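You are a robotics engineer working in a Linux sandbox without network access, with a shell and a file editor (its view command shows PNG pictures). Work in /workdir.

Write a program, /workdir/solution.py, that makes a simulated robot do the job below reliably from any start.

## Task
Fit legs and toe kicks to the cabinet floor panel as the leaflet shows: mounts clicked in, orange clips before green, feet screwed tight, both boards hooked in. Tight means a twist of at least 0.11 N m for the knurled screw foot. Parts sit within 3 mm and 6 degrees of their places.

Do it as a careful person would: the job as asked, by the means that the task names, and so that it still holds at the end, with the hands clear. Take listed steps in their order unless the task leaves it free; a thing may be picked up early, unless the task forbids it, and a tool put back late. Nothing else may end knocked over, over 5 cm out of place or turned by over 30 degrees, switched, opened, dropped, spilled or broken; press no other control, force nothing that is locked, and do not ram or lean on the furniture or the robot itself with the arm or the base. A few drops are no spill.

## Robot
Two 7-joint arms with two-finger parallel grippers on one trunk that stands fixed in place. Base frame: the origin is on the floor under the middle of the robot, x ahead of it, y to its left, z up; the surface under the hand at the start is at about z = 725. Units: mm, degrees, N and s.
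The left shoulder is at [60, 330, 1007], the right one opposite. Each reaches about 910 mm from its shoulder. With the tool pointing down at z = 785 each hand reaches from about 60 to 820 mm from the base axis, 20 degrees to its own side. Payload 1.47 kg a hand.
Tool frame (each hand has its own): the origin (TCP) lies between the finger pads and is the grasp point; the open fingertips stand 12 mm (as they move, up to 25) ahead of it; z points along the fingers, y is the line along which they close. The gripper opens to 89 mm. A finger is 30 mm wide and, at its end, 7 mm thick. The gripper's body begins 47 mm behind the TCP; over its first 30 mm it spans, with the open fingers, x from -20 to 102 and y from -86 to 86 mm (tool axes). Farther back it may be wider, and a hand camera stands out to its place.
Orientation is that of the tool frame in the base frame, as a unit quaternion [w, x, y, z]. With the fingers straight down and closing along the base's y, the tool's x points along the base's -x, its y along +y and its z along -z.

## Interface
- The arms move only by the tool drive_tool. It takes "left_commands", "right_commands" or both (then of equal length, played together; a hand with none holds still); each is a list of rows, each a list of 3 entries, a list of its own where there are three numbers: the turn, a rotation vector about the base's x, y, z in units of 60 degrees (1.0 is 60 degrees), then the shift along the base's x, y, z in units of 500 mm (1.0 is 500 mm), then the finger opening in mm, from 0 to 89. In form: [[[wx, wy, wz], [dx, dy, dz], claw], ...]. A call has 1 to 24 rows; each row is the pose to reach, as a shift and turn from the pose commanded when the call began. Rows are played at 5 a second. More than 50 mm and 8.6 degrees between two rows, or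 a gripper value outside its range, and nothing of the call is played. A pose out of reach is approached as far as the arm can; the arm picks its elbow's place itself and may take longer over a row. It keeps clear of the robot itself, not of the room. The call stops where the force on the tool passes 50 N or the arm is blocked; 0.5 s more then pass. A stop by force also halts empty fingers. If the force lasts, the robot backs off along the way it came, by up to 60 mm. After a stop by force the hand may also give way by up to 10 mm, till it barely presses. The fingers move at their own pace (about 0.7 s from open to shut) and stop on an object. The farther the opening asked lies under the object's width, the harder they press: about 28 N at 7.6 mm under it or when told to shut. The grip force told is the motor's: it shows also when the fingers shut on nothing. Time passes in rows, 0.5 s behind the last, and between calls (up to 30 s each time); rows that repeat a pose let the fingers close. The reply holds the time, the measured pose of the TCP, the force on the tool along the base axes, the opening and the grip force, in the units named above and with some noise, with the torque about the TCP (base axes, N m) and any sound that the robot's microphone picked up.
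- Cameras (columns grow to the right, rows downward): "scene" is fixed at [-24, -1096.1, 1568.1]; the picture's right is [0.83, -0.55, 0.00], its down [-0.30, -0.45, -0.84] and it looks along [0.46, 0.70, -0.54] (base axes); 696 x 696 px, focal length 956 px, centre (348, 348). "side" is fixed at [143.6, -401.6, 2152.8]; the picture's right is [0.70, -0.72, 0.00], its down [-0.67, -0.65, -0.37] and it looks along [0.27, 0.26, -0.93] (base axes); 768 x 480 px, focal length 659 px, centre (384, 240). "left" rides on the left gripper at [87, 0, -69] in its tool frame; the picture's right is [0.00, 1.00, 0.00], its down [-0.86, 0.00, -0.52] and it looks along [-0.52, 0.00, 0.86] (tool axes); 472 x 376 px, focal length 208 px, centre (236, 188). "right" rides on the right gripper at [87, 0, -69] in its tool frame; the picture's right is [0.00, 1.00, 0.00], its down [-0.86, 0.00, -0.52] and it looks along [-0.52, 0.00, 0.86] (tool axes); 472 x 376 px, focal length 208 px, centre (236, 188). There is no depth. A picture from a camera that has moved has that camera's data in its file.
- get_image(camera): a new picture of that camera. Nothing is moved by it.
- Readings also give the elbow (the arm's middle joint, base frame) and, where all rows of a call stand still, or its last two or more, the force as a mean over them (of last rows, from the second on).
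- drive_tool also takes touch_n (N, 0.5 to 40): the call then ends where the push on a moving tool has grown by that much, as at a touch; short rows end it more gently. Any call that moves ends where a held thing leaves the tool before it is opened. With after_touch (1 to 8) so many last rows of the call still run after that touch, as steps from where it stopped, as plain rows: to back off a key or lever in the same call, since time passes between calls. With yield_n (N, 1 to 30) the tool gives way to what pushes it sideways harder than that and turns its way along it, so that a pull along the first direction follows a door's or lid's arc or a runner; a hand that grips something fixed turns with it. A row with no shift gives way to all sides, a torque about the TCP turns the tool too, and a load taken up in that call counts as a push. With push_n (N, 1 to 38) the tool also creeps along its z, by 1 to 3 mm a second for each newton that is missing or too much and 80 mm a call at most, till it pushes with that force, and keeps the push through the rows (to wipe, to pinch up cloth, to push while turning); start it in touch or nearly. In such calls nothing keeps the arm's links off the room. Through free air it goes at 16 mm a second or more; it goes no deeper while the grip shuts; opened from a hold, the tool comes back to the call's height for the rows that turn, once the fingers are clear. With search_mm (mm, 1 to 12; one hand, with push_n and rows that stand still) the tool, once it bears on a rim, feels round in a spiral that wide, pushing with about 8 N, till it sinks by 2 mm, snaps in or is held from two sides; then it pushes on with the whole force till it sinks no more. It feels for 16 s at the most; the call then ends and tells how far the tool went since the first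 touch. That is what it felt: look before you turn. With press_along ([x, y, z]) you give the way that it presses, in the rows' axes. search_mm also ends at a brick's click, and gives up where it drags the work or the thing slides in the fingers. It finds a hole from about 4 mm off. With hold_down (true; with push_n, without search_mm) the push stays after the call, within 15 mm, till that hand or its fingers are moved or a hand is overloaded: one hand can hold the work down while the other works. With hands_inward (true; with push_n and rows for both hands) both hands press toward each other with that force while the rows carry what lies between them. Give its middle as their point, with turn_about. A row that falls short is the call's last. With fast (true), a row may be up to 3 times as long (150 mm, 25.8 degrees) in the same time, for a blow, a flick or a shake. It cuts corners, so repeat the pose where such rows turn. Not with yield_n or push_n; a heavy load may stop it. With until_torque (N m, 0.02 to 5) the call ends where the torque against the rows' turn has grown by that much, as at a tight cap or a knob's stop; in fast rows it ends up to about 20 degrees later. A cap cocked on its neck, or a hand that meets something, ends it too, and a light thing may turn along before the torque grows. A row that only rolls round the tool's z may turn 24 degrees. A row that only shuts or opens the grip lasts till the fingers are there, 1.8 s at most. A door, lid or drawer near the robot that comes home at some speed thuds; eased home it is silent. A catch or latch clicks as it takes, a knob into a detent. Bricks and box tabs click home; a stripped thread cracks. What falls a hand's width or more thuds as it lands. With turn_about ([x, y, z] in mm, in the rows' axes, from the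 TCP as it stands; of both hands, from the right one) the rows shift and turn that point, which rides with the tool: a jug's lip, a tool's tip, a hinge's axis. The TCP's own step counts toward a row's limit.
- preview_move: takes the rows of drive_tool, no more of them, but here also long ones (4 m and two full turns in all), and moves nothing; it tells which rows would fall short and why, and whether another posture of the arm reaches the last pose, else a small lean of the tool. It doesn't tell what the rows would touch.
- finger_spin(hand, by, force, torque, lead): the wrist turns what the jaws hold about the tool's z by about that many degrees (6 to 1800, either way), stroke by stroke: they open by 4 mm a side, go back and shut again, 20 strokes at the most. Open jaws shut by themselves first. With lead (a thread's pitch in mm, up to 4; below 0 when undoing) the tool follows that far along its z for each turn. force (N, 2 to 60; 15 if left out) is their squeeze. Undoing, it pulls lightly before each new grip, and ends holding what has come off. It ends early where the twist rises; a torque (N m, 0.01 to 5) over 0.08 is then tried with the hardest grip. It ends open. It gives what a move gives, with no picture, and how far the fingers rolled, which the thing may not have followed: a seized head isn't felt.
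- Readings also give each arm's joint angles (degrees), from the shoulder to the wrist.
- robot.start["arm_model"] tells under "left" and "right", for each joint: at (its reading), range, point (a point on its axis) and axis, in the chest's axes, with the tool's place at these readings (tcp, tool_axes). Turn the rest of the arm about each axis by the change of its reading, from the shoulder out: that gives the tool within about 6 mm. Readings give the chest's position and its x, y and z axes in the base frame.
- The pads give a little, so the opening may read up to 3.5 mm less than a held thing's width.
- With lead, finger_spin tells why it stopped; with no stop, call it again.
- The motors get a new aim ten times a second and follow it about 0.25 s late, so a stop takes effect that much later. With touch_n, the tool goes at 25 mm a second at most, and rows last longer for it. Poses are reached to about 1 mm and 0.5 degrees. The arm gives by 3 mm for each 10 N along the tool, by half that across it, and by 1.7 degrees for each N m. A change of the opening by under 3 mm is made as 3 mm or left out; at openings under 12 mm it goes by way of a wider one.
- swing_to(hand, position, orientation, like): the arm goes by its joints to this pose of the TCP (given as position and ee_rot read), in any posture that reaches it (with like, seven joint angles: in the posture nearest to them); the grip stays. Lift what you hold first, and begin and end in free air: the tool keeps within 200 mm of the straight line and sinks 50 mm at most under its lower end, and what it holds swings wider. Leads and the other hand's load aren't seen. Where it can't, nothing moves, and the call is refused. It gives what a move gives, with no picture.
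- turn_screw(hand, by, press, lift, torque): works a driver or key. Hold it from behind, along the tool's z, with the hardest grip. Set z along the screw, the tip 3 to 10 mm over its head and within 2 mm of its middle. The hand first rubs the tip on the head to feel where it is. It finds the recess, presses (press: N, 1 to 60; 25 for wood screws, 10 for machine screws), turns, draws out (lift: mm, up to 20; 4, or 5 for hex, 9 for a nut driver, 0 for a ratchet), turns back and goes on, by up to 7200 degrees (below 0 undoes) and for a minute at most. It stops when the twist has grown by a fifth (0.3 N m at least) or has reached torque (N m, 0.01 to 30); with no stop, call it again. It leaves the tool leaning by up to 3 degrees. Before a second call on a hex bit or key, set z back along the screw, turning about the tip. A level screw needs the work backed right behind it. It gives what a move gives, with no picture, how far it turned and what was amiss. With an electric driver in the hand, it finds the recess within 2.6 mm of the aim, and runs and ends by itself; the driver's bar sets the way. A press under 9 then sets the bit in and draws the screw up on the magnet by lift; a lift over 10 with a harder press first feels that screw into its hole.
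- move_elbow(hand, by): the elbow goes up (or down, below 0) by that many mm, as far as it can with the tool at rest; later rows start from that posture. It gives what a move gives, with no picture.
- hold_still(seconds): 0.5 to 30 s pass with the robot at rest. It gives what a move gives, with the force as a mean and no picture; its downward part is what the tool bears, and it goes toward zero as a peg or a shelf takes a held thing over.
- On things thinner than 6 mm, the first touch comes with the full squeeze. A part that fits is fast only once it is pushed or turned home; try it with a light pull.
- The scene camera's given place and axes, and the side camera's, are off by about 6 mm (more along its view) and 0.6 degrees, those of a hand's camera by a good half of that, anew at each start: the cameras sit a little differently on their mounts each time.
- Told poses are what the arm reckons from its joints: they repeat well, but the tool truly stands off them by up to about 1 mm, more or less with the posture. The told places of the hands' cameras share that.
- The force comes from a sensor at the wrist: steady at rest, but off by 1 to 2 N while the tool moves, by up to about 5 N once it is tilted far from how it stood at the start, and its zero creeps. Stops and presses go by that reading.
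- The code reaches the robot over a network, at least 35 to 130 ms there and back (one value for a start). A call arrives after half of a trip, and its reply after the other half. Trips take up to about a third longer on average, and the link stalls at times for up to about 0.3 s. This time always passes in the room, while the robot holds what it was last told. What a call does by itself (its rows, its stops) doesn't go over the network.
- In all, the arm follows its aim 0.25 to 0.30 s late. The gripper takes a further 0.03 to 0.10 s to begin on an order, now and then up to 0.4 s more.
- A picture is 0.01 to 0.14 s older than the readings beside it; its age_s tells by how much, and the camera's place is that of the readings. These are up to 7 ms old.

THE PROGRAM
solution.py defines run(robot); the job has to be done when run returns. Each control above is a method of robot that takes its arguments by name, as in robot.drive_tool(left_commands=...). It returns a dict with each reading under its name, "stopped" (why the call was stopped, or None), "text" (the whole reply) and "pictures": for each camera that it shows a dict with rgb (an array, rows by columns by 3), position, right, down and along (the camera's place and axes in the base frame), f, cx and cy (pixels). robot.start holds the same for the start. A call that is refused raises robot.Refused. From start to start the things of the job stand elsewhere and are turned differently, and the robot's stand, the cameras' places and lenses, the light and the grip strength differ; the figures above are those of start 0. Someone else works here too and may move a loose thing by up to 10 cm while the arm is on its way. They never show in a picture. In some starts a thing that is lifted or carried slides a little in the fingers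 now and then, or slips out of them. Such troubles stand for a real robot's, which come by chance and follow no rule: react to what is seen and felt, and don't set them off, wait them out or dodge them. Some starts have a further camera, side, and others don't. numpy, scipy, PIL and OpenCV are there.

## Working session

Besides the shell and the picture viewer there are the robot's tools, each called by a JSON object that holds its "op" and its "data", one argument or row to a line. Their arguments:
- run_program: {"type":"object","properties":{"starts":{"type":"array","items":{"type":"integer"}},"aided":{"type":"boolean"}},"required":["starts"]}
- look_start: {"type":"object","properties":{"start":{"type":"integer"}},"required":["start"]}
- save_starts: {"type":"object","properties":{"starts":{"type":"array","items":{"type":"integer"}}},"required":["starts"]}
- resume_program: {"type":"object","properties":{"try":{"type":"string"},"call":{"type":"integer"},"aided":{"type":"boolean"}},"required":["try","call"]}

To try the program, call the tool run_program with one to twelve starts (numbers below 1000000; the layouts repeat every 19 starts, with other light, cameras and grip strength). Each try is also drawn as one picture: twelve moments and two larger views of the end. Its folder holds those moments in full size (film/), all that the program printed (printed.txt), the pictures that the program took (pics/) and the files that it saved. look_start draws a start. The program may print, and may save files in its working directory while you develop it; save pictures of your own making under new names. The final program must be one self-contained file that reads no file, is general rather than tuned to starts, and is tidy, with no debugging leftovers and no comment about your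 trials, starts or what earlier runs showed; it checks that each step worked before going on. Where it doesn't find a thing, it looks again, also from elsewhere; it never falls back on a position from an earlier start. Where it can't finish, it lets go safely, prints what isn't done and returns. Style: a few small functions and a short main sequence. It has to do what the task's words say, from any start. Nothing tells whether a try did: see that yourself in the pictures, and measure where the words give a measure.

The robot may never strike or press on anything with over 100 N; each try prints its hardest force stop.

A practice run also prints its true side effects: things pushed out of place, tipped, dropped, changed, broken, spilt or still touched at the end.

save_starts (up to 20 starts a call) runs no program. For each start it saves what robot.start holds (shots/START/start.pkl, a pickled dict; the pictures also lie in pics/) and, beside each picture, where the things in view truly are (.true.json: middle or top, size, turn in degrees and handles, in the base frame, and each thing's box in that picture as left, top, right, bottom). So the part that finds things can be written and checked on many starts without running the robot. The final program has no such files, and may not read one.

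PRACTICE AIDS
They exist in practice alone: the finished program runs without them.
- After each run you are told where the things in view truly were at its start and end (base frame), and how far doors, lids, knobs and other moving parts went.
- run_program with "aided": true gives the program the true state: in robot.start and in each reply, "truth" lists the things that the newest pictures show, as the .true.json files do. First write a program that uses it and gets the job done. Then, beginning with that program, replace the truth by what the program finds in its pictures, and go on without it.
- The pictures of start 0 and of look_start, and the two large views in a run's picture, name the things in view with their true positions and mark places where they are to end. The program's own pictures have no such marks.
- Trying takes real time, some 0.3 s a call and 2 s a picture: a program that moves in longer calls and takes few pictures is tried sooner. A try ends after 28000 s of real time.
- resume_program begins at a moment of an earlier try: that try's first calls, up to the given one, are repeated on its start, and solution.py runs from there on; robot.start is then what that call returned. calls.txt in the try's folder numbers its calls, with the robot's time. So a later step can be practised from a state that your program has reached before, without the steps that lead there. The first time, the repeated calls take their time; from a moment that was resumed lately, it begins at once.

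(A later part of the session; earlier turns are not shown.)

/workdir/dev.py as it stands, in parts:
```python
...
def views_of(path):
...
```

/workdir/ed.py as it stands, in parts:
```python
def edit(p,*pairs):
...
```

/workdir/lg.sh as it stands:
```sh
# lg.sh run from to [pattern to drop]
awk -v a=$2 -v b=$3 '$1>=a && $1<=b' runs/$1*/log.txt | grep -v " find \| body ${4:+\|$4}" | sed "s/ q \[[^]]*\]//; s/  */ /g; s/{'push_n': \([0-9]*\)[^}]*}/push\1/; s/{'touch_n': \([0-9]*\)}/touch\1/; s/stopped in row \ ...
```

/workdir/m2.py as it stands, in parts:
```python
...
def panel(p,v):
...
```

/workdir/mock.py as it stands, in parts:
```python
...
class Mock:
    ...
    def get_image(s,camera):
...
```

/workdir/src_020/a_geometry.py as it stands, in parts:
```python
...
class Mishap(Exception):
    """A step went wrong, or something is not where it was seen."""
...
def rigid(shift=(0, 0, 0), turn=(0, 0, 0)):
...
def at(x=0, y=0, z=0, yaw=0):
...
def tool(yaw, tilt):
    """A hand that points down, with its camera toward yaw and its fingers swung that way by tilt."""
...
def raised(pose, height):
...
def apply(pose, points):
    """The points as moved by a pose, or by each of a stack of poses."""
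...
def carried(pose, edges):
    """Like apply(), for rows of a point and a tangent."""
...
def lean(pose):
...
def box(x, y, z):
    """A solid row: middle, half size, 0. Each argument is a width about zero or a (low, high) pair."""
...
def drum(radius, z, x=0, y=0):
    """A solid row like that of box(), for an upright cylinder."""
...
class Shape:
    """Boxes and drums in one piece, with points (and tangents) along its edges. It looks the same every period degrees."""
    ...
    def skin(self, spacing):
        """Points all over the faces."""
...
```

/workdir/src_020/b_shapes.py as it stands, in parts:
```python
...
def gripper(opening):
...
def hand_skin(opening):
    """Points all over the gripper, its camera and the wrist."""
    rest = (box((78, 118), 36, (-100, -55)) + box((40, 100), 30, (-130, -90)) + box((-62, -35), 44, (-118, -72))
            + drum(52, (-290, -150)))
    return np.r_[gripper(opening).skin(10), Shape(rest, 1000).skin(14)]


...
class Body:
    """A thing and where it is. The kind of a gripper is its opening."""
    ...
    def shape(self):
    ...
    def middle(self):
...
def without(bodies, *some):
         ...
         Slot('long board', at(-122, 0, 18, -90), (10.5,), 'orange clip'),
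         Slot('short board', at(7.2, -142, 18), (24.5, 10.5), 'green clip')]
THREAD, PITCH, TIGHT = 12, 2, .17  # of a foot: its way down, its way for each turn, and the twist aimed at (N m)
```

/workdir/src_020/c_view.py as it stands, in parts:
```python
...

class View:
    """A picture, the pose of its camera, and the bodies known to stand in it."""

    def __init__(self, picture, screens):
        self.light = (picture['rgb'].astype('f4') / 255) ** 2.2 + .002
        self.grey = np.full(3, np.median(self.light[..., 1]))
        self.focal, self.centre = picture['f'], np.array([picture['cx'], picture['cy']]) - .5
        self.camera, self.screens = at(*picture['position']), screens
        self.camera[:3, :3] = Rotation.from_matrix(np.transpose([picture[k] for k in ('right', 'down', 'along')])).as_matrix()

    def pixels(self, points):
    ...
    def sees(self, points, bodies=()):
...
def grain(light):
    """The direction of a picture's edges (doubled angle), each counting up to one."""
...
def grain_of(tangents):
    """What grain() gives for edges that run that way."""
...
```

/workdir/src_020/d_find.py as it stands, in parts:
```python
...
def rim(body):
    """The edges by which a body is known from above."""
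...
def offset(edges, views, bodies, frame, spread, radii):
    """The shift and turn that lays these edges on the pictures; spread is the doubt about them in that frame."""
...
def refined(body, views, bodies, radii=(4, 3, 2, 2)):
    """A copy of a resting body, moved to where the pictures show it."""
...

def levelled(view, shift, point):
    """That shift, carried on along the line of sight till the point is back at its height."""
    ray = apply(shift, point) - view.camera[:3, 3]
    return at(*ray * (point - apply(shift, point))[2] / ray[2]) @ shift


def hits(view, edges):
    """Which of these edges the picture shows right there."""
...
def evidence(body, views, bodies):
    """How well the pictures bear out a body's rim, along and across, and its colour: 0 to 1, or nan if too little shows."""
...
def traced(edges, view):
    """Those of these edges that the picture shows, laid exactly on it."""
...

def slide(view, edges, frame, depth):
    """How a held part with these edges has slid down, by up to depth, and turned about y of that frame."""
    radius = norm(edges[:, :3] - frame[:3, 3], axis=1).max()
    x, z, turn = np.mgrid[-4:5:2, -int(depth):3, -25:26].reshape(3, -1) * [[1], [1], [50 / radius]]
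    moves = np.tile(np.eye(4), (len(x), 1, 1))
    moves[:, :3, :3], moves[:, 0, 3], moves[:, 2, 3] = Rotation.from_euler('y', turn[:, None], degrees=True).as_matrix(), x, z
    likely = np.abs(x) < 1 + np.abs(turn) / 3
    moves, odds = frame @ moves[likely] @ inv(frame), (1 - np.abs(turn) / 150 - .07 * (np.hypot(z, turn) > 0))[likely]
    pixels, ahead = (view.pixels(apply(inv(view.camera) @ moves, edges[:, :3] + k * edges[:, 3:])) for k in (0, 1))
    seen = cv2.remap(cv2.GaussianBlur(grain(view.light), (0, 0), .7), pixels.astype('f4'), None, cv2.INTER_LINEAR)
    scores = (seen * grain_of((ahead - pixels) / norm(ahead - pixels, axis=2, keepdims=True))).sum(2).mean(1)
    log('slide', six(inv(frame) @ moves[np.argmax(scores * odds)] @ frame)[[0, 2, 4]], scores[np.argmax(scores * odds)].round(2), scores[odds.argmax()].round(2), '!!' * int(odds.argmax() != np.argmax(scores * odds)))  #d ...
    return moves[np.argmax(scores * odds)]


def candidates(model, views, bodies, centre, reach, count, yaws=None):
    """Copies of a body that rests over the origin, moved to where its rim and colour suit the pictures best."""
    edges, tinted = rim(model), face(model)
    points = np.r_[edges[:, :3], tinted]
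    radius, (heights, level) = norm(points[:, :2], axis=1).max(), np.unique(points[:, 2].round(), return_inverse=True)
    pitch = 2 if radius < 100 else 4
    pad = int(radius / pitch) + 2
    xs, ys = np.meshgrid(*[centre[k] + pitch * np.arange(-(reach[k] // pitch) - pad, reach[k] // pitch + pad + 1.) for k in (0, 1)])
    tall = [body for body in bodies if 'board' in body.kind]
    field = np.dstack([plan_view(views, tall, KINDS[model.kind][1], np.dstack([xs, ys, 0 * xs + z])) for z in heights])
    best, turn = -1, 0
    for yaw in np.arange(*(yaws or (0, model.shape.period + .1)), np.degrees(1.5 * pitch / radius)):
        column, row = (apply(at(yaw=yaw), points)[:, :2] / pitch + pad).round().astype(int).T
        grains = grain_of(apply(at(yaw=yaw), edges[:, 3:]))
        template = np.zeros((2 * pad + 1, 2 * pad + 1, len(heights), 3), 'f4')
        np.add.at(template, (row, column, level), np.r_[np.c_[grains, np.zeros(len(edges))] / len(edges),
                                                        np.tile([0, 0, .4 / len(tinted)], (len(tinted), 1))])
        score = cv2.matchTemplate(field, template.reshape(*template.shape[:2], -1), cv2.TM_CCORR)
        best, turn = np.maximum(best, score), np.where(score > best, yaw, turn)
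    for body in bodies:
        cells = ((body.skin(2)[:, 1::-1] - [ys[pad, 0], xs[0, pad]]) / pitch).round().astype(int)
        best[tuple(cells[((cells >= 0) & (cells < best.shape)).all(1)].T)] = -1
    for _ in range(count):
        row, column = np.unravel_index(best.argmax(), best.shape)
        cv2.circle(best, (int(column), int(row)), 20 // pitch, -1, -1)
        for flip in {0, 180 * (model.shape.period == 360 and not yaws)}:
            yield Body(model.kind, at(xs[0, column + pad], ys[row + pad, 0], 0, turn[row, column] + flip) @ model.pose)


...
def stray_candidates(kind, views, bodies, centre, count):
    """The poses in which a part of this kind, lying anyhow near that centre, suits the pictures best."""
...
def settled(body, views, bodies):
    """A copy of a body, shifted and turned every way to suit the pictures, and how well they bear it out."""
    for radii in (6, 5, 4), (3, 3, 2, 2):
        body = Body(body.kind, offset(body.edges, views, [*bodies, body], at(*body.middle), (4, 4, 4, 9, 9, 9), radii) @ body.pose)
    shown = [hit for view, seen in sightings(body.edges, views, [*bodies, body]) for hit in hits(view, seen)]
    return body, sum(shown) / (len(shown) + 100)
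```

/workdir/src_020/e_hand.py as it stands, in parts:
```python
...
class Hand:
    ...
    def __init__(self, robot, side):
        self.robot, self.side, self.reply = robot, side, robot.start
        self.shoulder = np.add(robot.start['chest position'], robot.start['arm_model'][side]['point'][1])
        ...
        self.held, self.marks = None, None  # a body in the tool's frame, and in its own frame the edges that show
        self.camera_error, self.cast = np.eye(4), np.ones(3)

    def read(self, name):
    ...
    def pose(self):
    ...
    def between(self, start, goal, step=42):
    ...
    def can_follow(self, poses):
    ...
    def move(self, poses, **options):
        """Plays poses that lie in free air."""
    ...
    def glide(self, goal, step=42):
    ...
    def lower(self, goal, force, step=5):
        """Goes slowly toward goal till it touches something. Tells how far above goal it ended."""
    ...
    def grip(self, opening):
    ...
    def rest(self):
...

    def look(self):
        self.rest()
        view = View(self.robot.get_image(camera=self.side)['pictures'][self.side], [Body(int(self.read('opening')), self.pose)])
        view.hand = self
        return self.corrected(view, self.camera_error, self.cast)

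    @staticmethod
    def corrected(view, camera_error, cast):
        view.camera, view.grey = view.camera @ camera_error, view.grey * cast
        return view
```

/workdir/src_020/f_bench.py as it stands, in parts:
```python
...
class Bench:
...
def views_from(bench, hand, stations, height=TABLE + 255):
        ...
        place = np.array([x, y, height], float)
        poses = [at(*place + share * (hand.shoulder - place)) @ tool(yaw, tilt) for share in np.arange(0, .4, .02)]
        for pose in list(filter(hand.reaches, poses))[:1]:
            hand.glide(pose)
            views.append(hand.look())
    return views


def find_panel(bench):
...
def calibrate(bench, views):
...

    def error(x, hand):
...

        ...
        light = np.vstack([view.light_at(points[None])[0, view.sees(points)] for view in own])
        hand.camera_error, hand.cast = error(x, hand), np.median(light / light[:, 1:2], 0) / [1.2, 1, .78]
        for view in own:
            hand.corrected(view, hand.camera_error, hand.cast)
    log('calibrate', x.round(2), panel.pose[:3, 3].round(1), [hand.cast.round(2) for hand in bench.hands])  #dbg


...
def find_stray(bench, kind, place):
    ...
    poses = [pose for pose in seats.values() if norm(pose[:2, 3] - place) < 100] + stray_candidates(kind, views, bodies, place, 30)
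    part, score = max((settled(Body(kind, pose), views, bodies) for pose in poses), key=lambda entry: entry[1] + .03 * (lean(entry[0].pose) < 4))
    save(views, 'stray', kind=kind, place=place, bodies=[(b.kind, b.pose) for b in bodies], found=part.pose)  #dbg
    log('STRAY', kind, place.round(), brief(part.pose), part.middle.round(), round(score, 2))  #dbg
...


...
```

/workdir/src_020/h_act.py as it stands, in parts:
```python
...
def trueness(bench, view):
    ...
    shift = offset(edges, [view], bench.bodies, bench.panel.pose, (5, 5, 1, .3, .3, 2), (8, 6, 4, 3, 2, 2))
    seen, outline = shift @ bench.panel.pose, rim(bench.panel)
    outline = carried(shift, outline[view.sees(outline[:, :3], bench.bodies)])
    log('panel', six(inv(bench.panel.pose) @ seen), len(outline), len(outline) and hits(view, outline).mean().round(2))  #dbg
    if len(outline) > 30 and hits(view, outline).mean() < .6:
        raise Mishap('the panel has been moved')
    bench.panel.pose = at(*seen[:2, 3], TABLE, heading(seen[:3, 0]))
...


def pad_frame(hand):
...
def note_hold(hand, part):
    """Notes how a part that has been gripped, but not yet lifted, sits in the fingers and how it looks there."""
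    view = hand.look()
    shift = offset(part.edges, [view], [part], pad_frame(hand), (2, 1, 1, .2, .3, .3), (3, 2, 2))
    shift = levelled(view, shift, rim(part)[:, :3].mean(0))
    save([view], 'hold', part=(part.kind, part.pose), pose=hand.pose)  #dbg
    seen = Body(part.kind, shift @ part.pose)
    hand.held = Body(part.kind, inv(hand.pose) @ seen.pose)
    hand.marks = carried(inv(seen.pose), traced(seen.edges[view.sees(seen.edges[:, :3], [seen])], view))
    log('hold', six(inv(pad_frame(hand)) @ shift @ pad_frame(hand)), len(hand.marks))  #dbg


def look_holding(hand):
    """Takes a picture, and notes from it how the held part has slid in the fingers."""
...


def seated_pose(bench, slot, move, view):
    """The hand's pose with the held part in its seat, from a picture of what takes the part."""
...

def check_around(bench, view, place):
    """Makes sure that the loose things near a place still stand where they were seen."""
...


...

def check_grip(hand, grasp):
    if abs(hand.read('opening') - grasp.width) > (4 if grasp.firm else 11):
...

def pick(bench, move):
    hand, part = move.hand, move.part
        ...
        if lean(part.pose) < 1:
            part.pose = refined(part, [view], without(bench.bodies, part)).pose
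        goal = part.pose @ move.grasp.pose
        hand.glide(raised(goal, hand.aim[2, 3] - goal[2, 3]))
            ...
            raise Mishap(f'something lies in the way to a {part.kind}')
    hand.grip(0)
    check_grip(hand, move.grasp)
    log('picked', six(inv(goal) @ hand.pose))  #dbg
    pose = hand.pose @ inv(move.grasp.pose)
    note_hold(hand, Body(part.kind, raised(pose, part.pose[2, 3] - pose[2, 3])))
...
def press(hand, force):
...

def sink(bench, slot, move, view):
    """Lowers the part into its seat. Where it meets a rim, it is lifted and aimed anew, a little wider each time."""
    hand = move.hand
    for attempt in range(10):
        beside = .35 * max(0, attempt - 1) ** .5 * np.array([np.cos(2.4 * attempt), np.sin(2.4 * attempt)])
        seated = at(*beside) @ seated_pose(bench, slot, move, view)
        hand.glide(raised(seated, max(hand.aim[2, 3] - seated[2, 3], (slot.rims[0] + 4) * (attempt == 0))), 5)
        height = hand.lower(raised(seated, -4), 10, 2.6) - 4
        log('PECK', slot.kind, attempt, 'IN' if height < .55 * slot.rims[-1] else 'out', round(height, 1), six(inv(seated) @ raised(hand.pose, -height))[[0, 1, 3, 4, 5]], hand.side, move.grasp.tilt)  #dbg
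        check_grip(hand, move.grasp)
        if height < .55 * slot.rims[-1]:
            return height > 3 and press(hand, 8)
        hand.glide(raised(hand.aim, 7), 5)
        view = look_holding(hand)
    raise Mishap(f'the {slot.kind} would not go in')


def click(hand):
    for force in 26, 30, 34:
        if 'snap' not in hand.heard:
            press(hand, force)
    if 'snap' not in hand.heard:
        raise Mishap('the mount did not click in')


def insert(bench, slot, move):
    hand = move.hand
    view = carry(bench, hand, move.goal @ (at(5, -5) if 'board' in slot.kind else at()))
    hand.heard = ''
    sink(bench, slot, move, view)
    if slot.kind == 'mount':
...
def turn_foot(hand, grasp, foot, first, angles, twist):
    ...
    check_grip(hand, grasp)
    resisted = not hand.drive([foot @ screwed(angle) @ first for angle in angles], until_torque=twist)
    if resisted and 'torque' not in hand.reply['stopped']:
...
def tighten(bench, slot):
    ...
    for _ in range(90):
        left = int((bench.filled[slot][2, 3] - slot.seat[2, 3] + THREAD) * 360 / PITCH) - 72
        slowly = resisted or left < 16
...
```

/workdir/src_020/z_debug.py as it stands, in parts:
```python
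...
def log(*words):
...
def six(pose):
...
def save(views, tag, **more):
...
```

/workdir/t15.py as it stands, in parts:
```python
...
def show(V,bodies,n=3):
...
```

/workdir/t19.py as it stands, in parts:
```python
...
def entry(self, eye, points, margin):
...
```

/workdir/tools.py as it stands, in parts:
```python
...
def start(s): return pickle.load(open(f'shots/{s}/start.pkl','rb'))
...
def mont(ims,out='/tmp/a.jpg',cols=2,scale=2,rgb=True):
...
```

```bash
cd /workdir; cat > t27.py <<'E'
from t15 import *
ims=[]
for f in sys.argv[1:]:
    V,d=views_of(f'runs/020_start{f[:2]}/stray{int(f[3:]):04d}.pkl');bodies=[Body(*b) for b in d['bodies']];kind=d['kind']
    P=stray_candidates(kind,V,bodies,d['place'],30)
    R=[(*settled(Body(kind,p),V,bodies),k) for k,p in enumerate(P)];R.sort(key=lambda r:-r[1])
    print(f,*[(k,round(s,2),b.middle.round(),round(lean(b.pose))) for b,s,k in R[:6]])
    m=R[0][0].shape.middles[0]
    for b in R[0][0],Body(kind,R[0][0].pose@at(*m)@rigid(turn=(180,0,0))@at(*-m)):
        b,s=settled(b,V,bodies);print('   ',round(s,2),b.middle.round(),round(lean(b.pose)),b.skin(8)[:,2].min().round(1))
        ims+=show(V,[b])
mont(ims,cols=6,scale=1)
E
grep -h STRAY runs/020_start8[5-8]/log.txt runs/020_start9*/log.txt | head; python3 t27.py 89:545 89:617 86:$(grep -h STRAY runs/020_start86/log.txt | head -1 | awk '{print $1}')
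```

```text
 314  477.7 STRAY leg [515. 115.] [ 497.1  131.6  737.8 -135.4   89.5] [464. 165. 738.] 0.77
89:545 (0, 0.64, array([488., 110., 751.]), 76) (2, 0.58, array([487., 109., 753.]), 81) (25, 0.46, array([529.,  12., 753.]), 89) (9, 0.46, array([529.,  13., 753.]), 89) (1, 0.44, array([486., 115., 745.]), 94) (6, 0.44, array([487., 104., 761.]), 92)
    0.65 [488. 110. 751.] 76 723.3
    0.74 [472. 100. 747.] 103 723.8
89:617 (18, 0.59, array([507., 216., 791.]), 0) (3, 0.59, array([507., 216., 791.]), 0) (1, 0.47, array([529., 132., 773.]), 89) (2, 0.44, array([560., 134., 765.]), 96) (5, 0.43, array([543., 135., 760.]), 100) (13, 0.41, array([544., 135., 762.]), 103)
    0.6 [507. 216. 791.] 0 743.6
    0.65 [507. 216. 772.] 180 724.4
86:314 (3, 0.77, array([464., 165., 738.]), 90) (0, 0.76, array([464., 165., 738.]), 89) (2, 0.76, array([464., 165., 738.]), 89) (16, 0.76, array([464., 165., 738.]), 89) (9, 0.71, array([477., 151., 738.]), 90) (1, 0.7, array([477., 151., 738.]), 91)
    0.75 [464. 165. 738.] 89 721.9
    0.7 [477. 151. 738.] 91 721.9
```

View /tmp/a.jpg

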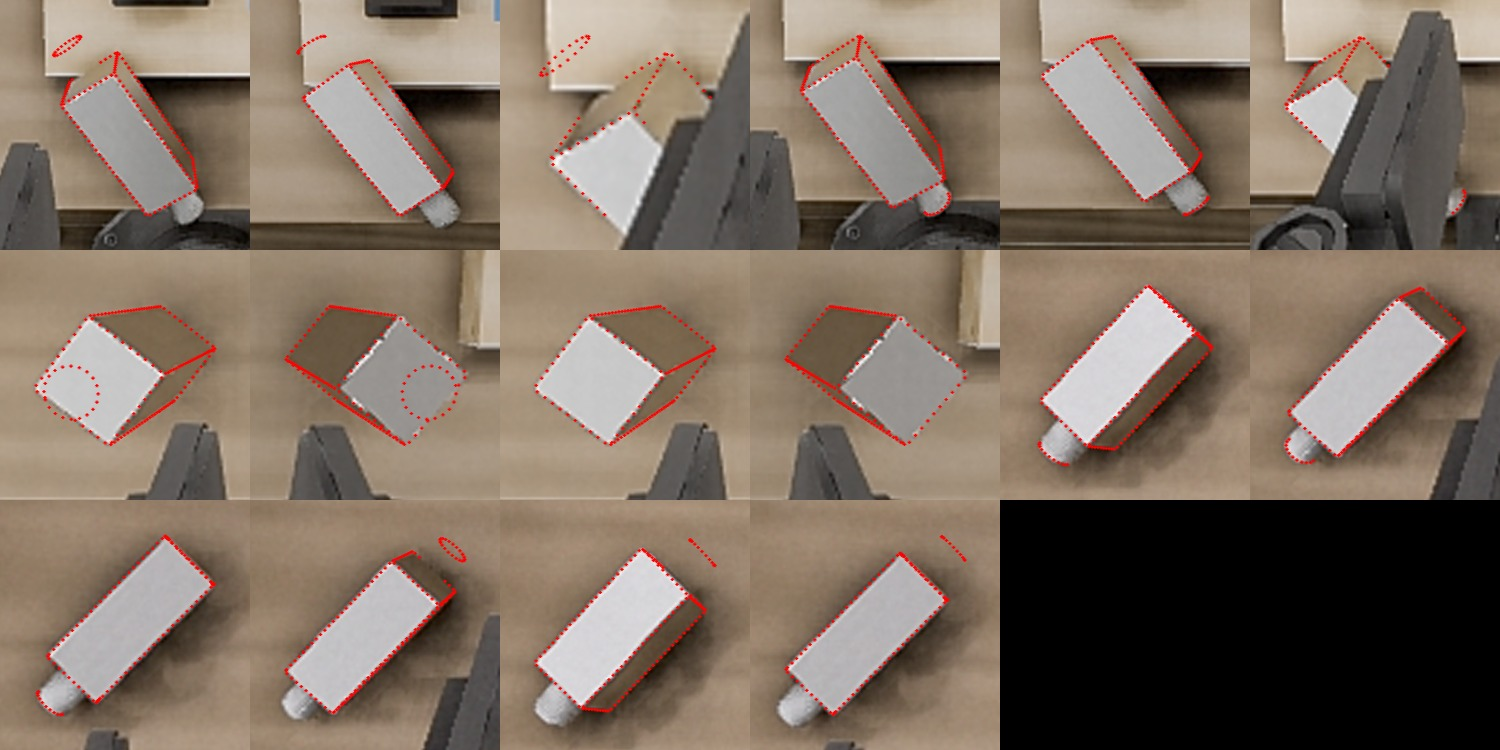

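```bash
cd /workdir; grep -h "PECK.*board\|AFTER.*board" runs/020*/log.txt | sed 's/  */ /g; s/\[ /[/g; s/ \]/]/g'; grep -h "PECK.* IN" runs/020*/log.txt | sed 's/ clip//; s/ board//' | awk '{k[$4]=k[$4]" "$7} END{for(i in k) print i":"k[i]}'; cat runs/020_start90/printed.txt | head; ls shots | head -3; ls shots/0 shots/0/pics; python3 -c "
import json;d=json.load(open('shots/0/pics/000_scene.true.json'));print(json.dumps(d)[:2500])"
```

```text
 904 1585.0 PECK long board 0 IN -2.2 [-0.3 0.49 -0.23 -0.46 -0.19] left 0
 909 1590.0 AFTER long board [-0.09 0.17 0. 0. 0. 0.22] [0.97 0.53 1.98]
 933 1626.8 PECK short board 0 IN -0.7 [0.84 -0.48 0.01 0.53 -0.02] right 10
 938 1632.2 AFTER short board [1.74 0.49 0. 0. 0. -0.01] [0.97 0.5 1.98]
1047 1789.1 PECK long board 0 IN -4.4 [0.13 0.08 -0.06 -0.24 -0.14] left 0
1052 1793.5 AFTER long board [-0.48 0.8 0. 0. 0. -0.06] [0.96 0.73 1.95]
1080 1840.1 PECK short board 0 IN 0.1 [0.98 0.04 -0.17 -0.12 0.01] right 10
1085 1845.9 AFTER short board [1.62 0.3 0. 0. 0. 0.22] [0.96 0.79 1.96]
 999 1742.3 PECK long board 0 IN -4.2 [0.03 -0.1 -0.18 0.06 0.2] left 0
1004 1747.2 AFTER long board [-0.04 0.26 0. 0. 0. 0.01] [0.96 0.67 1.81]
1028 1786.3 PECK short board 0 IN -1.1 [-0.09 0.01 0.09 -0.04 -0.25] right 0
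1033 1791.4 AFTER short board [1.05 0. 0. 0. 0. -0.05] [0.96 0.53 1.84]
 875 1509.1 PECK long board 0 IN -2.5 [-0.37 0.45 -0.16 -0.36 -0.1] left -10
 880 1513.4 AFTER long board [-2.9 0.48 0. 0. 0. 0.08] [0.96 0.65 1.96]
 904 1548.1 PECK short board 0 IN -0.3 [0.63 -0.28 -0.05 0.01 0.09] right 0
 909 1553.7 AFTER short board [1.22 -0.25 0. 0. 0. 0.17] [0.97 0.8 1.99]
 856 1580.5 PECK long board 0 IN -2.1 [-0.53 0.28 0.03 -0.06 0.1] left -10
 861 1585.9 AFTER long board [0.91 -0.77 0. 0. 0. -0.29] [0.96 0.71 1.92]
 908 1662.5 PECK short board 0 IN 1.4 [0.68 -0.49 0.15 -0.47 -0.26] right 0
 913 1667.5 AFTER short board [0.52 0.81 0. 0. 0. 0.3] [0.94 0.73 1.9]
 989 1709.2 PECK long board 0 IN 3.5 [-0.45 0.8 0.34 -0.26 -0.09] left -10
 995 1717.7 AFTER long board [1.96 -0.6 0. 0. 0. -0.21] [0.97 0.67 1.96]
1022 1758.7 PECK short board 0 IN -1.4 [0.61 -0.01 0.04 0.29 -0.05] right 0
1027 1763.8 AFTER short board [1.69 -0.13 0. 0. 0. 0.05] [0.95 0.6 1.99]
orange: 0.9 -0.1 -0.0 0.4 -0.1 0.1 -0.2 -0.3 0.4 0.2 -0.0 -0.5 0.4 0.1
leg: -0.1 -0.2 0.0 0.6 -0.0 0.8 0.3 0.2 -0.0 0.2 0.2 -0.6 0.1 -3.3 -0.2 -0.0 -0.0 0.1 0.5 10.6 -0.2 -0.3 0.1 -0.0 0.2 -0.6 0.2 0.1 -0.0 -1.4 0.2 0.0
foot: 0.3 -0.2 -0.1 0.3 -0.4 -4.3 0.2 -0.1 -0.0 0.1 0.2 0.1 0.4 0.4 0.3 -0.0 -0.4 0.0 0.1 0.1 0.0 -0.2 0.1 -0.1 0.3 0.3
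short: -0.7 0.1 -1.1 -0.3 1.4 -1.4
long: -2.2 -4.4 -4.2 -2.5 -2.1 3.5
mount: 1.6 1.4 1.2 1.3 1.4 1.2 1.2 1.2 1.5 1.5 3.2 1.1 3.3 1.3 0.6 0.1 1.2 0.8 1.2 1.4 1.2 1.4 1.0 2.1 1.3 0.8 1.2 1.8 1.3 1.4 1.1 1.1
green: -0.4 0.7 0.0 -0.2 0.1 0.4 0.2 -0.4 0.1 0.7 0.2 -0.2 -0.5 2.2
0
1
10
shots/0:
pics
start.pkl

shots/0/pics:
000_left.json
000_left.png
000_left.true.json
000_right.json
000_right.png
000_right.true.json
000_scene.json
000_scene.png
000_scene.true.json
000_side.json
000_side.png
000_side.true.json
{"time_s": 0.0, "things": [{"name": "square cabinet leg", "centre": [727.0, 229.0, 772.0], "size": [30.0, 30.0, 95.0], "yaw": 150.0, "tilt": 0, "foot_top_z": [725.0, 820.0], "box": [283, 240, 301, 293]}, {"name": "square cabinet leg", "centre": [503.0, 386.0, 772.0], "size": [30.0, 30.0, 95.0], "yaw": -172.0, "tilt": 0, "foot_top_z": [725.0, 820.0], "box": [127, 239, 144, 252]}, {"name": "square cabinet leg", "centre": [711.0, 158.0, 772.0], "size": [30.0, 30.0, 95.0], "yaw": 152.0, "tilt": 0, "foot_top_z": [725.0, 820.0], "box": [296, 257, 316, 312]}, {"name": "square cabinet leg", "centre": [565.0, 416.0, 772.0], "size": [30.0, 30.0, 95.0], "yaw": 135.0, "tilt": 0, "foot_top_z": [725.0, 820.0], "box": [153, 229, 175, 245]}, {"name": "orange kick clip", "centre": [440.0, -322.0, 732.0], "size": [40.0, 64.0, 14.0], "yaw": -39.0, "tilt": 0, "foot_top_z": [725.0, 739.0], "box": [304, 500, 339, 544]}, {"name": "orange kick clip", "centre": [762.0, -151.0, 732.0], "size": [40.0, 64.0, 14.0], "yaw": 0.0, "tilt": 0, "foot_top_z": [725.0, 739.0], "box": [415, 361, 458, 394]}, {"name": "green kick clip", "centre": [662.0, -525.0, 732.0], "size": [40.0, 64.0, 14.0], "yaw": -114.0, "tilt": 0, "foot_top_z": [725.0, 739.0], "box": [533, 528, 593, 563]}, {"name": "green kick clip", "centre":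 [825.0, -358.0, 732.0], "size": [40.0, 64.0, 14.0], "yaw": -117.0, "tilt": 0, "foot_top_z": [725.0, 739.0], "box": [538, 417, 590, 443]}, {"name": "long toe kick", "centre": [582.0, 324.0, 779.0], "size": [296.0, 28.0, 100.0], "yaw": 179.0, "tilt": 0, "foot_top_z": [729.0, 829.0], "box": [110, 216, 269, 310]}, {"name": "short toe kick", "centre": [639.0, -416.0, 779.0], "size": [243.0, 28.0, 100.0], "yaw": -1.0, "tilt": 0, "foot_top_z": [729.0, 829.0], "box": [413, 415, 575, 548]}, {"name": "black leg mount", "centre": [468.0, 143.0, 740.0], "size": [50.0, 50.0, 30.0], "yaw": -180.0, "tilt": 0, "foot_top_z": [725.0, 755.0], "box": [163, 330, 204, 365]}, {"name": "knurled screw foot", "centre": [434.0, -451.0, 743.0], "size": [49.0, 49.0, 37.0], "yaw": -24.0, "tilt": 0, "foot_top_z": [725.0, 762.0], "box": [353, 554, 396, 601]}, {"name": "black leg mount", "centre": [443.0, 253.0, 740.0], "size": [50.0, 50.0, 30.0], "yaw": 177.0, "tilt": 0, "foot_top_z": [725.0, 755.0], "box": [123, 306, 161, 340]}, {"name": "knurled screw foot", "centre": [560.0, -500.0, 743.0], "size": [49.0, 49.0, 37.0], "yaw": 175.0, "tilt": 0, "foot_top_z": [725.0, 762.0], "box": [464, 537, 507, 582]}, {"name":
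```

```bash
cd /workdir; ls runs/020_start90/film; python3 -c "
from PIL import Image
im=Image.open('runs/020_start90/film.png');print(im.size)"
```

```text
00_0s.png
01_47s.png
02_80s.png
03_166s.png
04_234s.png
05_363s.png
06_502s.png
07_731s.png
08_865s.png
09_1076s.png
10_1264s.png
11_1560s.png
(1280, 1000)
```

```bash
cd /workdir; ls start0 start0/pics; cat start0/pics/000_side.json | head -c 600; python3 -c "
import json;d=json.load(open('shots/0/pics/000_scene.true.json'));print(d.keys());print([t['name'] for t in d['things']]);print([t for t in d['things'] if len(t)>7])"
```

```text
start0:
pics

start0/pics:
000_left.json
000_left.png
000_right.json
000_right.png
000_scene.json
000_scene.png
000_side.json
000_side.png
{"position": [143.6, -401.6, 2152.8], "right": [0.6967, -0.7174, 0.0], "down": [-0.6657, -0.6465, -0.3725], "along": [0.2672, 0.2595, -0.928], "f": 659.4, "cx": 384.0, "cy": 240.0, "age_s": 0.104}dict_keys(['time_s', 'things'])
['square cabinet leg', 'square cabinet leg', 'square cabinet leg', 'square cabinet leg', 'orange kick clip', 'orange kick clip', 'green kick clip', 'green kick clip', 'long toe kick', 'short toe kick', 'black leg mount', 'knurled screw foot', 'black leg mount', 'knurled screw foot', 'black leg mount', 'knurled screw foot']
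[]
```

View /workdir/runs/020_start90/film.png

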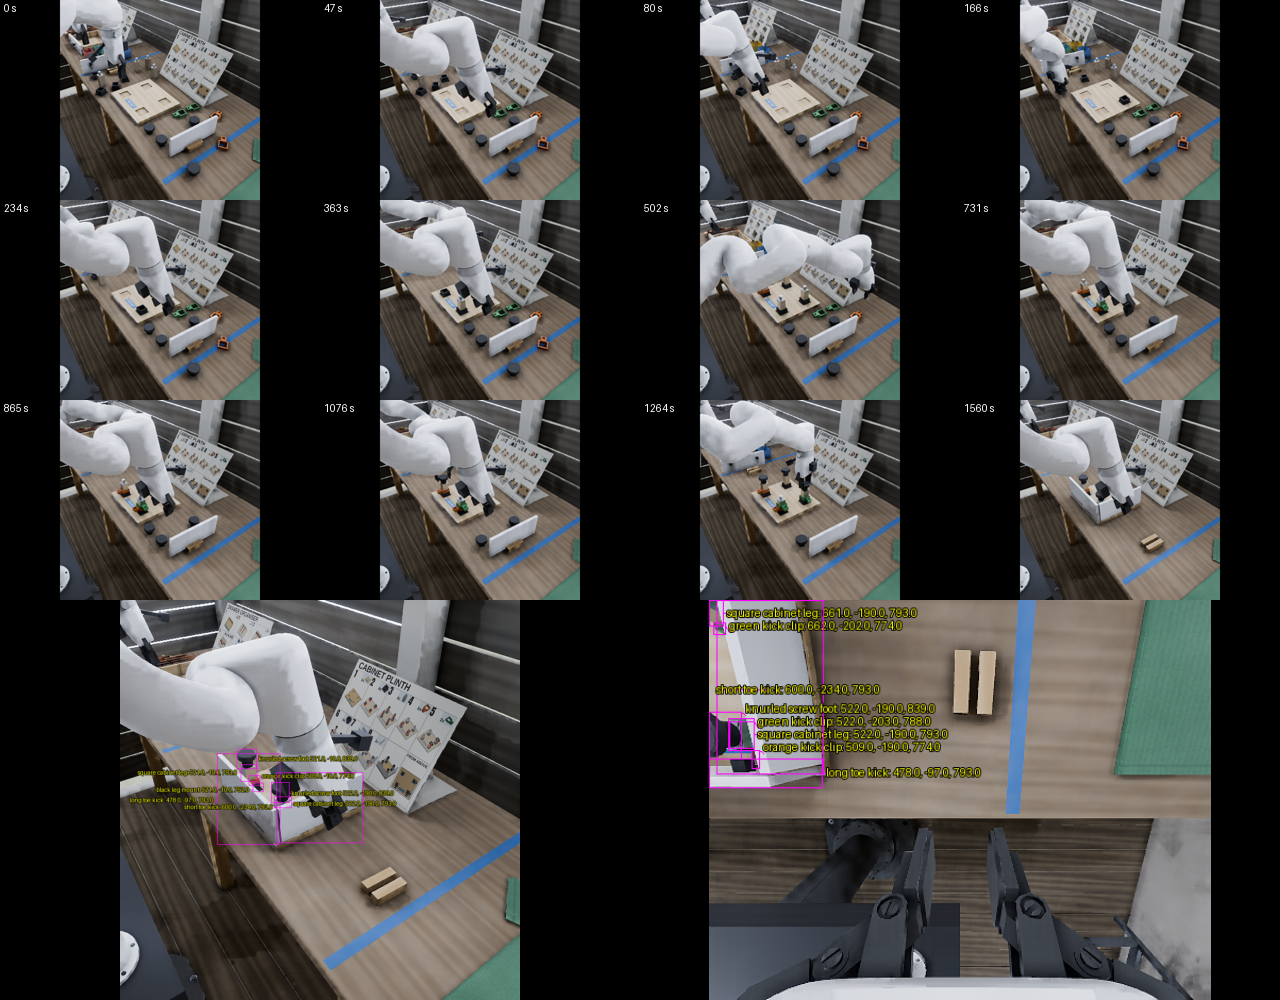

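```bash
cd /workdir; sh lg.sh 020_start92 311 330 "around"; grep -h MISHAP runs/020_start8[5-8]/log.txt runs/020_start9*/log.txt | cut -c13- | sort | uniq -c; for r in 014 015 016 017 019; do echo $r; for d in runs/${r}_*; do awk '/MOVE/{k=$5} /MISHAP/ && /slip|drop|not in the f/{print k, $0}' $d/log.txt | cut -c1-80; done; done 2>/dev/null | head -40
```

```text
 311 462.1 slide [-0. 0. 0.] 0.61 0.61 
 312 464.1 . l 5 touch4 [623.2 118.3 788.8] F [0.6 -0.5 1.3] T [0.04 0.1 -0.01] o 30.0 STOP5: touch
 312 464.1 SETDOWN 0.6 0
 313 465.1 . l 1 [623.1 118.3 788.7] F [0.4 -0.5 0.7] T [0.07 0.12 -0.01] o 40.0 
 314 466.0 . l 0 swing [622.8 118. 793.4] F [0.2 -0.6 0.6] T [0.08 0.09 0.01] o 40.0 
 315 467.7 . l 5 [622.3 118.5 888.5] F [0.3 -0.3 0.6] T [0.04 0.1 -0.01] o 40.0 
 316 469.9 . l 8 [400.7 299.9 980.] F [0. -0.6 0.9] T [0.07 0.06 0.01] o 40.0 
 319 472.6 . l 4 [530.6 300. 979.7] F [0.1 -0.3 1.] T [0.04 0.07 0.] o 40.0 
 322 475.2 . l 4 [660.6 300.5 979.7] F [0.4 -0.2 0.7] T [0.02 0.11 0.01] o 40.0 
 325 478.4 . l 6 [658.9 95.1 980.] F [0.4 0. 0.9] T [-0.01 0.13 0.] o 40.0 left hand out of reach, approached as far as the arm can
 325 478.4 MISHAP the left hand was held up
 327 480.5 . l 1 [659.6 95.6 979.9] F [0.1 -0.5 0.7] T [0.05 0.11 0.02] o 50.0 
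 328 484.9 . l 0 swing [659.5 95.6 983.5] F [0. -0.5 0.8] T [0.05 0.1 0.02] o 50.0 
 329 487.2 . l 8 [399.4 299.9 980.3] F [0.1 -0.3 0.6] T [0.04 0.08 0.01] o 50.0 
      2 MISHAP a mount has been moved
      1 MISHAP the left hand was held up
      1 MISHAP the leg keeps sliding
      1 MISHAP the leg would not go in
      1 MISHAP the panel has been moved
      9 MISHAP the part is not in the fingers
014
015
016
017
019
mount   83  142.1 MISHAP the part is not in the fingers
```

```bash
cd /workdir; cat > /tmp/e1.py <<'E'
import sys;sys.path.insert(0,'/workdir')
from ed import edit
edit('src/b_shapes.py',
("""            + drum(52, (-290, -150)))
    return np.r_[gripper(opening).skin(10), Shape(rest, 1000).skin(14)]""",
"""            + drum(52, (-290, -150)))
    link = box((-126, -26), 130, (-400, -222)) + box((-101, -51), 130, (-222, -197))
    return np.r_[gripper(opening).skin(10), Shape(rest, 1000).skin(14), Shape(link, 1000).skin(20)]"""),
("at(7.2, -142, 18)","at(6.8, -142, 18)"))
edit('src/c_view.py',
("def __init__(self, picture, screens):","def __init__(self, picture, camera, screens):"),
("""        self.camera, self.screens = at(*picture['position']), screens
        self.camera[:3, :3] = Rotation.from_matrix(np.transpose([picture[k] for k in ('right', 'down', 'along')])).as_matrix()
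""","""        self.camera, self.screens = camera, screens
"""),
("""class View:""",'''def camera_of(picture):
    axes = np.transpose([picture[name] for name in ('right', 'down', 'along')])
    return rigid(picture['position'], Rotation.from_matrix(axes).as_rotvec(degrees=True))


class View:'''))
edit('src/d_find.py',
(("def slide(view","def candidates("),'''def slide(view, edges, frame, depth):
    """How a held part with these edges has slid down, by up to depth, and turned about y of that frame."""
    radius = max(50, norm(edges[:, :3] - frame[:3, 3], axis=1).max())
    x, z, turn = np.mgrid[-4:5:2, -int(depth):3, -25:26].reshape(3, -1) * [[1], [1], [50 / radius]]
    x, z, turn = np.array([x, z, turn])[:, np.abs(x) < 1 + np.abs(turn) / 3]
    moves, size = np.tile(np.eye(4), (len(x), 1, 1)), np.hypot(z, turn)
    moves[:, :3, :3], moves[:, 0, 3], moves[:, 2, 3] = Rotation.from_euler('y', turn[:, None], degrees=True).as_matrix(), x, z
    moves = frame @ moves @ inv(frame)
    pixels, ahead = (view.pixels(apply(inv(view.camera) @ moves, edges[:, :3] + k * edges[:, 3:])) for k in (0, 1))
    lengths = norm(ahead - pixels, axis=2)
    seen = cv2.remap(cv2.GaussianBlur(grain(view.light), (0, 0), .7), pixels.astype('f4'), None, cv2.INTER_LINEAR)
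    agreement = (seen * grain_of((ahead - pixels) / lengths[..., None])).sum(2)
    scores = np.average(agreement * np.minimum(lengths / lengths[size.argmin()], 1), 1, lengths[size.argmin()])
    odds = 1 - .1 * (size > 0) - np.abs(turn) / 100 - np.abs(z) / 300
    log('slide', six(inv(frame) @ moves[np.argmax(scores * odds)] @ frame)[[0, 2, 4]], scores[np.argmax(scores * odds)].round(2), scores[odds.argmax()].round(2), '!!' * int(odds.argmax() != np.argmax(scores * odds)))  #dbg
    return moves[np.argmax(scores * odds)]


'''),
("""def levelled(view""",'''def outline(body, view):
    edges = body.edges
    return edges[view.sees(edges[:, :3], [body])]


def levelled(view'''))
edit('src/e_hand.py',
("self.camera_error, self.cast = np.eye(4), np.ones(3)","self.camera, self.cast = None, np.ones(3)  # the camera's pose in the tool's frame, and its tint"),
(("    def look(self):",None),'''    def look(self):
        self.rest()
        picture = self.robot.get_image(camera=self.side)['pictures'][self.side]
        if self.camera is None:
            self.camera = inv(self.pose) @ camera_of(picture)
        view = View(picture, self.pose @ self.camera, [Body(int(self.read('opening')), self.pose)])
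        view.hand, view.grey = self, view.grey * self.cast
        return view
'''))
edit('src/f_bench.py',
("""        poses = [at(*place + share * (hand.shoulder - place)) @ tool(yaw, tilt) for share in np.arange(0, .4, .02)]
        for pose in list(filter(hand.reaches, poses))[:1]:
            hand.glide(pose)
            views.append(hand.look())
""","""        poses = [at(*place + share * (hand.shoulder - place)) @ tool(yaw, tilt) for share in np.arange(0, .4, .02)]
        for pose in list(filter(hand.reaches, poses))[::4]:
            if hand.can_follow(hand.between(hand.aim, pose)[-24:]):
                hand.glide(pose)
                views.append(hand.look())
                break
"""),
("""        hand.camera_error, hand.cast = error(x, hand), np.median(light / light[:, 1:2], 0) / [1.2, 1, .78]
        for view in own:
            hand.corrected(view, hand.camera_error, hand.cast)
""","""        hand.camera, hand.cast = hand.camera @ error(x, hand), np.median(light / light[:, 1:2], 0) / [1.2, 1, .78]
        for view in own:
            view.camera, view.grey = view.camera @ error(x, hand), view.grey * hand.cast
"""),
("""    part, score = max((settled(Body(kind, pose), views, bodies) for pose in poses), key=lambda entry: entry[1] + .03 * (lean(entry[0].pose) < 4))
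""","""    part, score = best_fit(kind, poses, views, bodies)
    end_for_end = at(*part.shape.middles[0]) @ rigid(turn=(180, 0, 0)) @ at(*-part.shape.middles[0])
    part, score = best_fit(kind, [part.pose, part.pose @ end_for_end], views, bodies)
"""))
edit('src/d_find.py',
("""    return body, sum(shown) / (len(shown) + 100)
""",'''    return body, sum(shown) / (len(shown) + 100)


def best_fit(kind, poses, views, bodies):
    """Of the bodies settled from these poses, the one borne out best, and how well; an upright one is favoured."""
    return max((settled(Body(kind, pose), views, bodies) for pose in poses), key=lambda fit: fit[1] + .03 * (lean(fit[0].pose) < 4))
'''))
edit('src/h_act.py',
("""    seen, outline = shift @ bench.panel.pose, rim(bench.panel)
    outline = carried(shift, outline[view.sees(outline[:, :3], bench.bodies)])
    log('panel', six(inv(bench.panel.pose) @ seen), len(outline), len(outline) and hits(view, outline).mean().round(2))  #dbg
    if len(outline) > 30 and hits(view, outline).mean() < .6:
""","""    seen, border = shift @ bench.panel.pose, rim(bench.panel)
    border = carried(shift, border[view.sees(border[:, :3], bench.bodies)])
    log('panel', six(inv(bench.panel.pose) @ seen), len(border), len(border) and hits(view, border).mean().round(2))  #dbg
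    if len(border) > 30 and hits(view, border).mean() < .6:
"""),
(("    view = hand.look()\n    shift = offset(part.edges","def look_holding"),'''    view = hand.look()
    shifts = [offset(part.edges, [view], [part], pad_frame(hand), (2, 1, 1, .2, .3, .3), radii) for radii in ((3, 2, 2), (7, 4, 3, 2, 2))]
    edges = outline(part, view)
    shift = max(shifts, key=lambda shift: hits(view, carried(shift, edges)).sum())
    pose = levelled(view, shift, rim(part)[:, :3].mean(0)) @ part.pose
    hand.held, hand.marks = Body(part.kind, inv(hand.pose) @ pose), carried(inv(pose), traced(carried(shift, edges), view))
    save([view], 'hold', part=(part.kind, part.pose), pose=hand.pose)  #dbg
    log('hold', six(inv(pad_frame(hand)) @ pose @ inv(part.pose) @ pad_frame(hand)), len(hand.marks), hits(view, carried(shift, edges)).mean().round(2))  #dbg


'''),
("""            part.pose = refined(part, [view], without(bench.bodies, part)).pose
""","""            part.pose = sighted(part, view, without(bench.bodies, part)).pose
"""),
("""def check_around(""",'''def sighted(part, view, bodies):
    """A copy of a standing part, moved to where this picture shows it, which may be a finger's width away."""
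    trials = [refined(Body(part.kind, at(x, y) @ part.pose), [view], bodies) for x, y in itertools.product((0, -7, 7), repeat=2)]
    return max(trials, key=lambda body: np.nansum(evidence(body, [view], bodies)[:2]) + .2 * (body is trials[0]))


def check_around('''),
(("def sink(","def click("),'''def sink(bench, slot, move, view):
    """Lowers the part into its seat. Where it meets a rim, it is lifted and aimed anew, a little wider each time."""
    hand = move.hand
    for attempt in range(10):
        beside = .35 * max(0, attempt - 1) ** .5 * np.array([np.cos(2.4 * attempt), np.sin(2.4 * attempt)])
        seated = at(*beside) @ seated_pose(bench, slot, move, view)
        hand.glide(raised(seated, max(hand.aim[2, 3] - seated[2, 3], (slot.rims[0] + 4) * (attempt == 0))), 5)
        height = hand.lower(raised(seated, -8), 10, 2.6) - 8
        log('PECK', slot.kind, attempt, 'IN' if height < .55 * slot.rims[-1] else 'out', round(height, 1), six(inv(seated) @ raised(hand.pose, -height))[[0, 1, 3, 4, 5]], hand.side, move.grasp.tilt)  #dbg
        check_grip(hand, move.grasp)
        if height < -7:
            raise Mishap(f'nothing bears the {slot.kind}')
        if 3 < height < .55 * slot.rims[-1]:
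            press(hand, 8)
        if hand.pose[2, 3] - seated[2, 3] < min(5, .55 * slot.rims[-1]):
            return
        hand.glide(raised(hand.aim, 7), 5)
        view = look_holding(hand)
    raise Mishap(f'the {slot.kind} would not go in')


def centre(bench, slot, move):
    """Draws a board that is hooked in to the middle of its play."""
    hand = move.hand
    x, y = (seated_pose(bench, slot, move, look_holding(hand)) - hand.pose)[:2, 3]
    log('CENTRE', round(x, 2), round(y, 2))  #dbg
    hand.glide(at(x, y, .5) @ hand.aim)


'''),
("""        click(hand)
""","""        click(hand)
    if 'board' in slot.kind:
        centre(bench, slot, move)
"""),
("""    hand.grip(0)
    check_grip(hand, grasp)
    resisted""","""    resisted"""),
("""        left = int((bench.filled""","""        hand.grip(0)
        if not gripping(hand, grasp):
            break
        left = int((bench.filled"""),
(("def check_grip(","def pick("),'''def gripping(hand, grasp):
    return abs(hand.read('opening') - grasp.width) < (4 if grasp.firm else 11)


def check_grip(hand, grasp):
    if not gripping(hand, grasp):
        raise Mishap('the part is not in the fingers')


'''))
E
cp -r src src_020b; python3 /tmp/e1.py && python3 build.py && grep -n "camera_error\|corrected" *.py src/*.py | grep -v "^solution\|^[mept][0-9]*\.py" ; cat mock.py | sed -n 30,200p
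```

```text
1617 lines
                w0,d0=w,d
            P=rigid(turn=w)@P0;P[:3,3]=P0[:3,3]+d;s.t+=.2*len(rows)+.7
            if 'touch_n' in k and sys._getframe(3).f_code.co_name=='set_down': P[2,3]+=12
            s.cmd[h]=P;s.open[h]=o if o>0 else s.width
            if 'push_n' in k: more['heard']='snap'
            if 'until_torque' in k:
                s.turned+=norm(w)
                if s.turned>2160:
                    more['stopped']='torque';s.twist+=1
                    if s.twist==2: s.turned=s.twist=0
        return s.reply(**more)
def go(run):
    R=Mock();b=Bench(R);load_state(b,pickle.load(open(sorted(glob.glob(run+'/state*'))[0],'rb')))
    for h in b.hands: R.cmd[h.side]=h.aim.copy()
    for h in b.hands: h.rest()
    o=[run[-2:],'L%d'%(int(run.split('start')[1])%19),str([k for k in KINDS if b.missing(k)] or '')]
    def lg(*a):
        if a[0]=='MOVE': R.width=a[6];o.append(f'{a[4][0].upper()}{a[5]}'+('>' if a[7] is None else '')+(f'({a[8]:.0f})' if a[8]>6 else ''))
        if a[0]=='SWEEP': R.width=49;o.append(f'[{a[1][0]}{a[2]}:{a[3]}]')
        if a[0]=='route' and os.environ.get('RT'): print(o[-1],*a[1:])
        if a[0]=='MISHAP': o.append(f'!{a[1]}')
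    import dev;G=dev.__dict__;G['evidence']=evidence;G['hits']=lambda v,e:np.ones(len(e),bool);G['log']=lg;G['resurvey']=lambda *a:None
    try:
        for slot in SLOTS: fill(b,slot)
        for h in b.hands: h.park()
    except Exception: o.append(traceback.format_exc()[-300:])
    print(*o,R.n,round(R.t),'cpu',round(time.process_time()))
ev=evidence
def evidence(*a): ev(*a);return np.ones(3)
def print_(*a):pass
for r in sys.argv[1:]: go(r)
```

```bash
cd /workdir; cat t18.py; python3 - <<'E'
from tools import *
np.set_printoptions(suppress=True,linewidth=200)
s=start(0);m=s['arm_model']['left']
for k,v in m.items(): print(k,np.round(v,2).tolist() if not isinstance(v,dict) else v)
E
```

```text
from dev import *
b=bench_of('runs/020_start86/state0568.pkl');h=b.hands[1]
_,d=views_of('runs/020_start86/held0595.pkl');_,d2=views_of('runs/020_start86/held0599.pkl')
h.held=Body(*d['held']);h.reply=dict(h.reply,right_opening=64);_,d0=views_of('runs/020_start86/hold0582.pkl');h.aim=d0['pose']
b.loose=[p for p in b.loose if apart(p.pose,h.aim)>40]
poses,g=route(b,h,raised(d2['pose'],-12))
link=Shape(box((-126,-26),130,(-400,-222))+box((-101,-51),130,(-222,-197)),1000).skin(10);R=Relief(b.bodies,1)
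print([(*P[:2,3].round(),round((apply(P,link)[:,2]-R.under(apply(P,link))).min())) for P in poses[30::3]])
at [77.35, -20.74, -60.88, 118.17, -18.99, 73.17, -156.27]
range [[-175.0, 175.0], [-116.0, 118.0], [-175.0, 175.0], [-3.0, 181.0], [-175.0, 175.0], [-95.0, 178.0], [-175.0, 175.0]]
point [[60.0, 330.0, 0.0], [60.0, 330.0, 0.0], [37.3, 431.2, 274.0], [87.3, 418.0, 283.1], [416.8, 300.1, 254.1], [416.8, 300.1, 254.1], [486.4, 269.6, 157.1]]
axis [[0.0, 0.0, -1.0], [0.98, 0.22, 0.0], [0.08, -0.35, -0.94], [0.3, 0.9, -0.31], [-0.88, 0.39, 0.29], [0.4, 0.91, 0.0], [-0.0, -0.0, 1.0]]Traceback (most recent call last):
  File "<stdin>", line 4, in <module>
    return _wrapfunc(a, 'round', decimals=decimals, out=out)
    return _wrapit(obj, method, *args, **kwds)
    result = getattr(arr, method)(*args, **kwds)
numpy._core._exceptions._UFuncOutputCastingError: Cannot cast ufunc 'multiply' output from dtype('float64') to dtype('bool') with casting rule 'same_kind'
```

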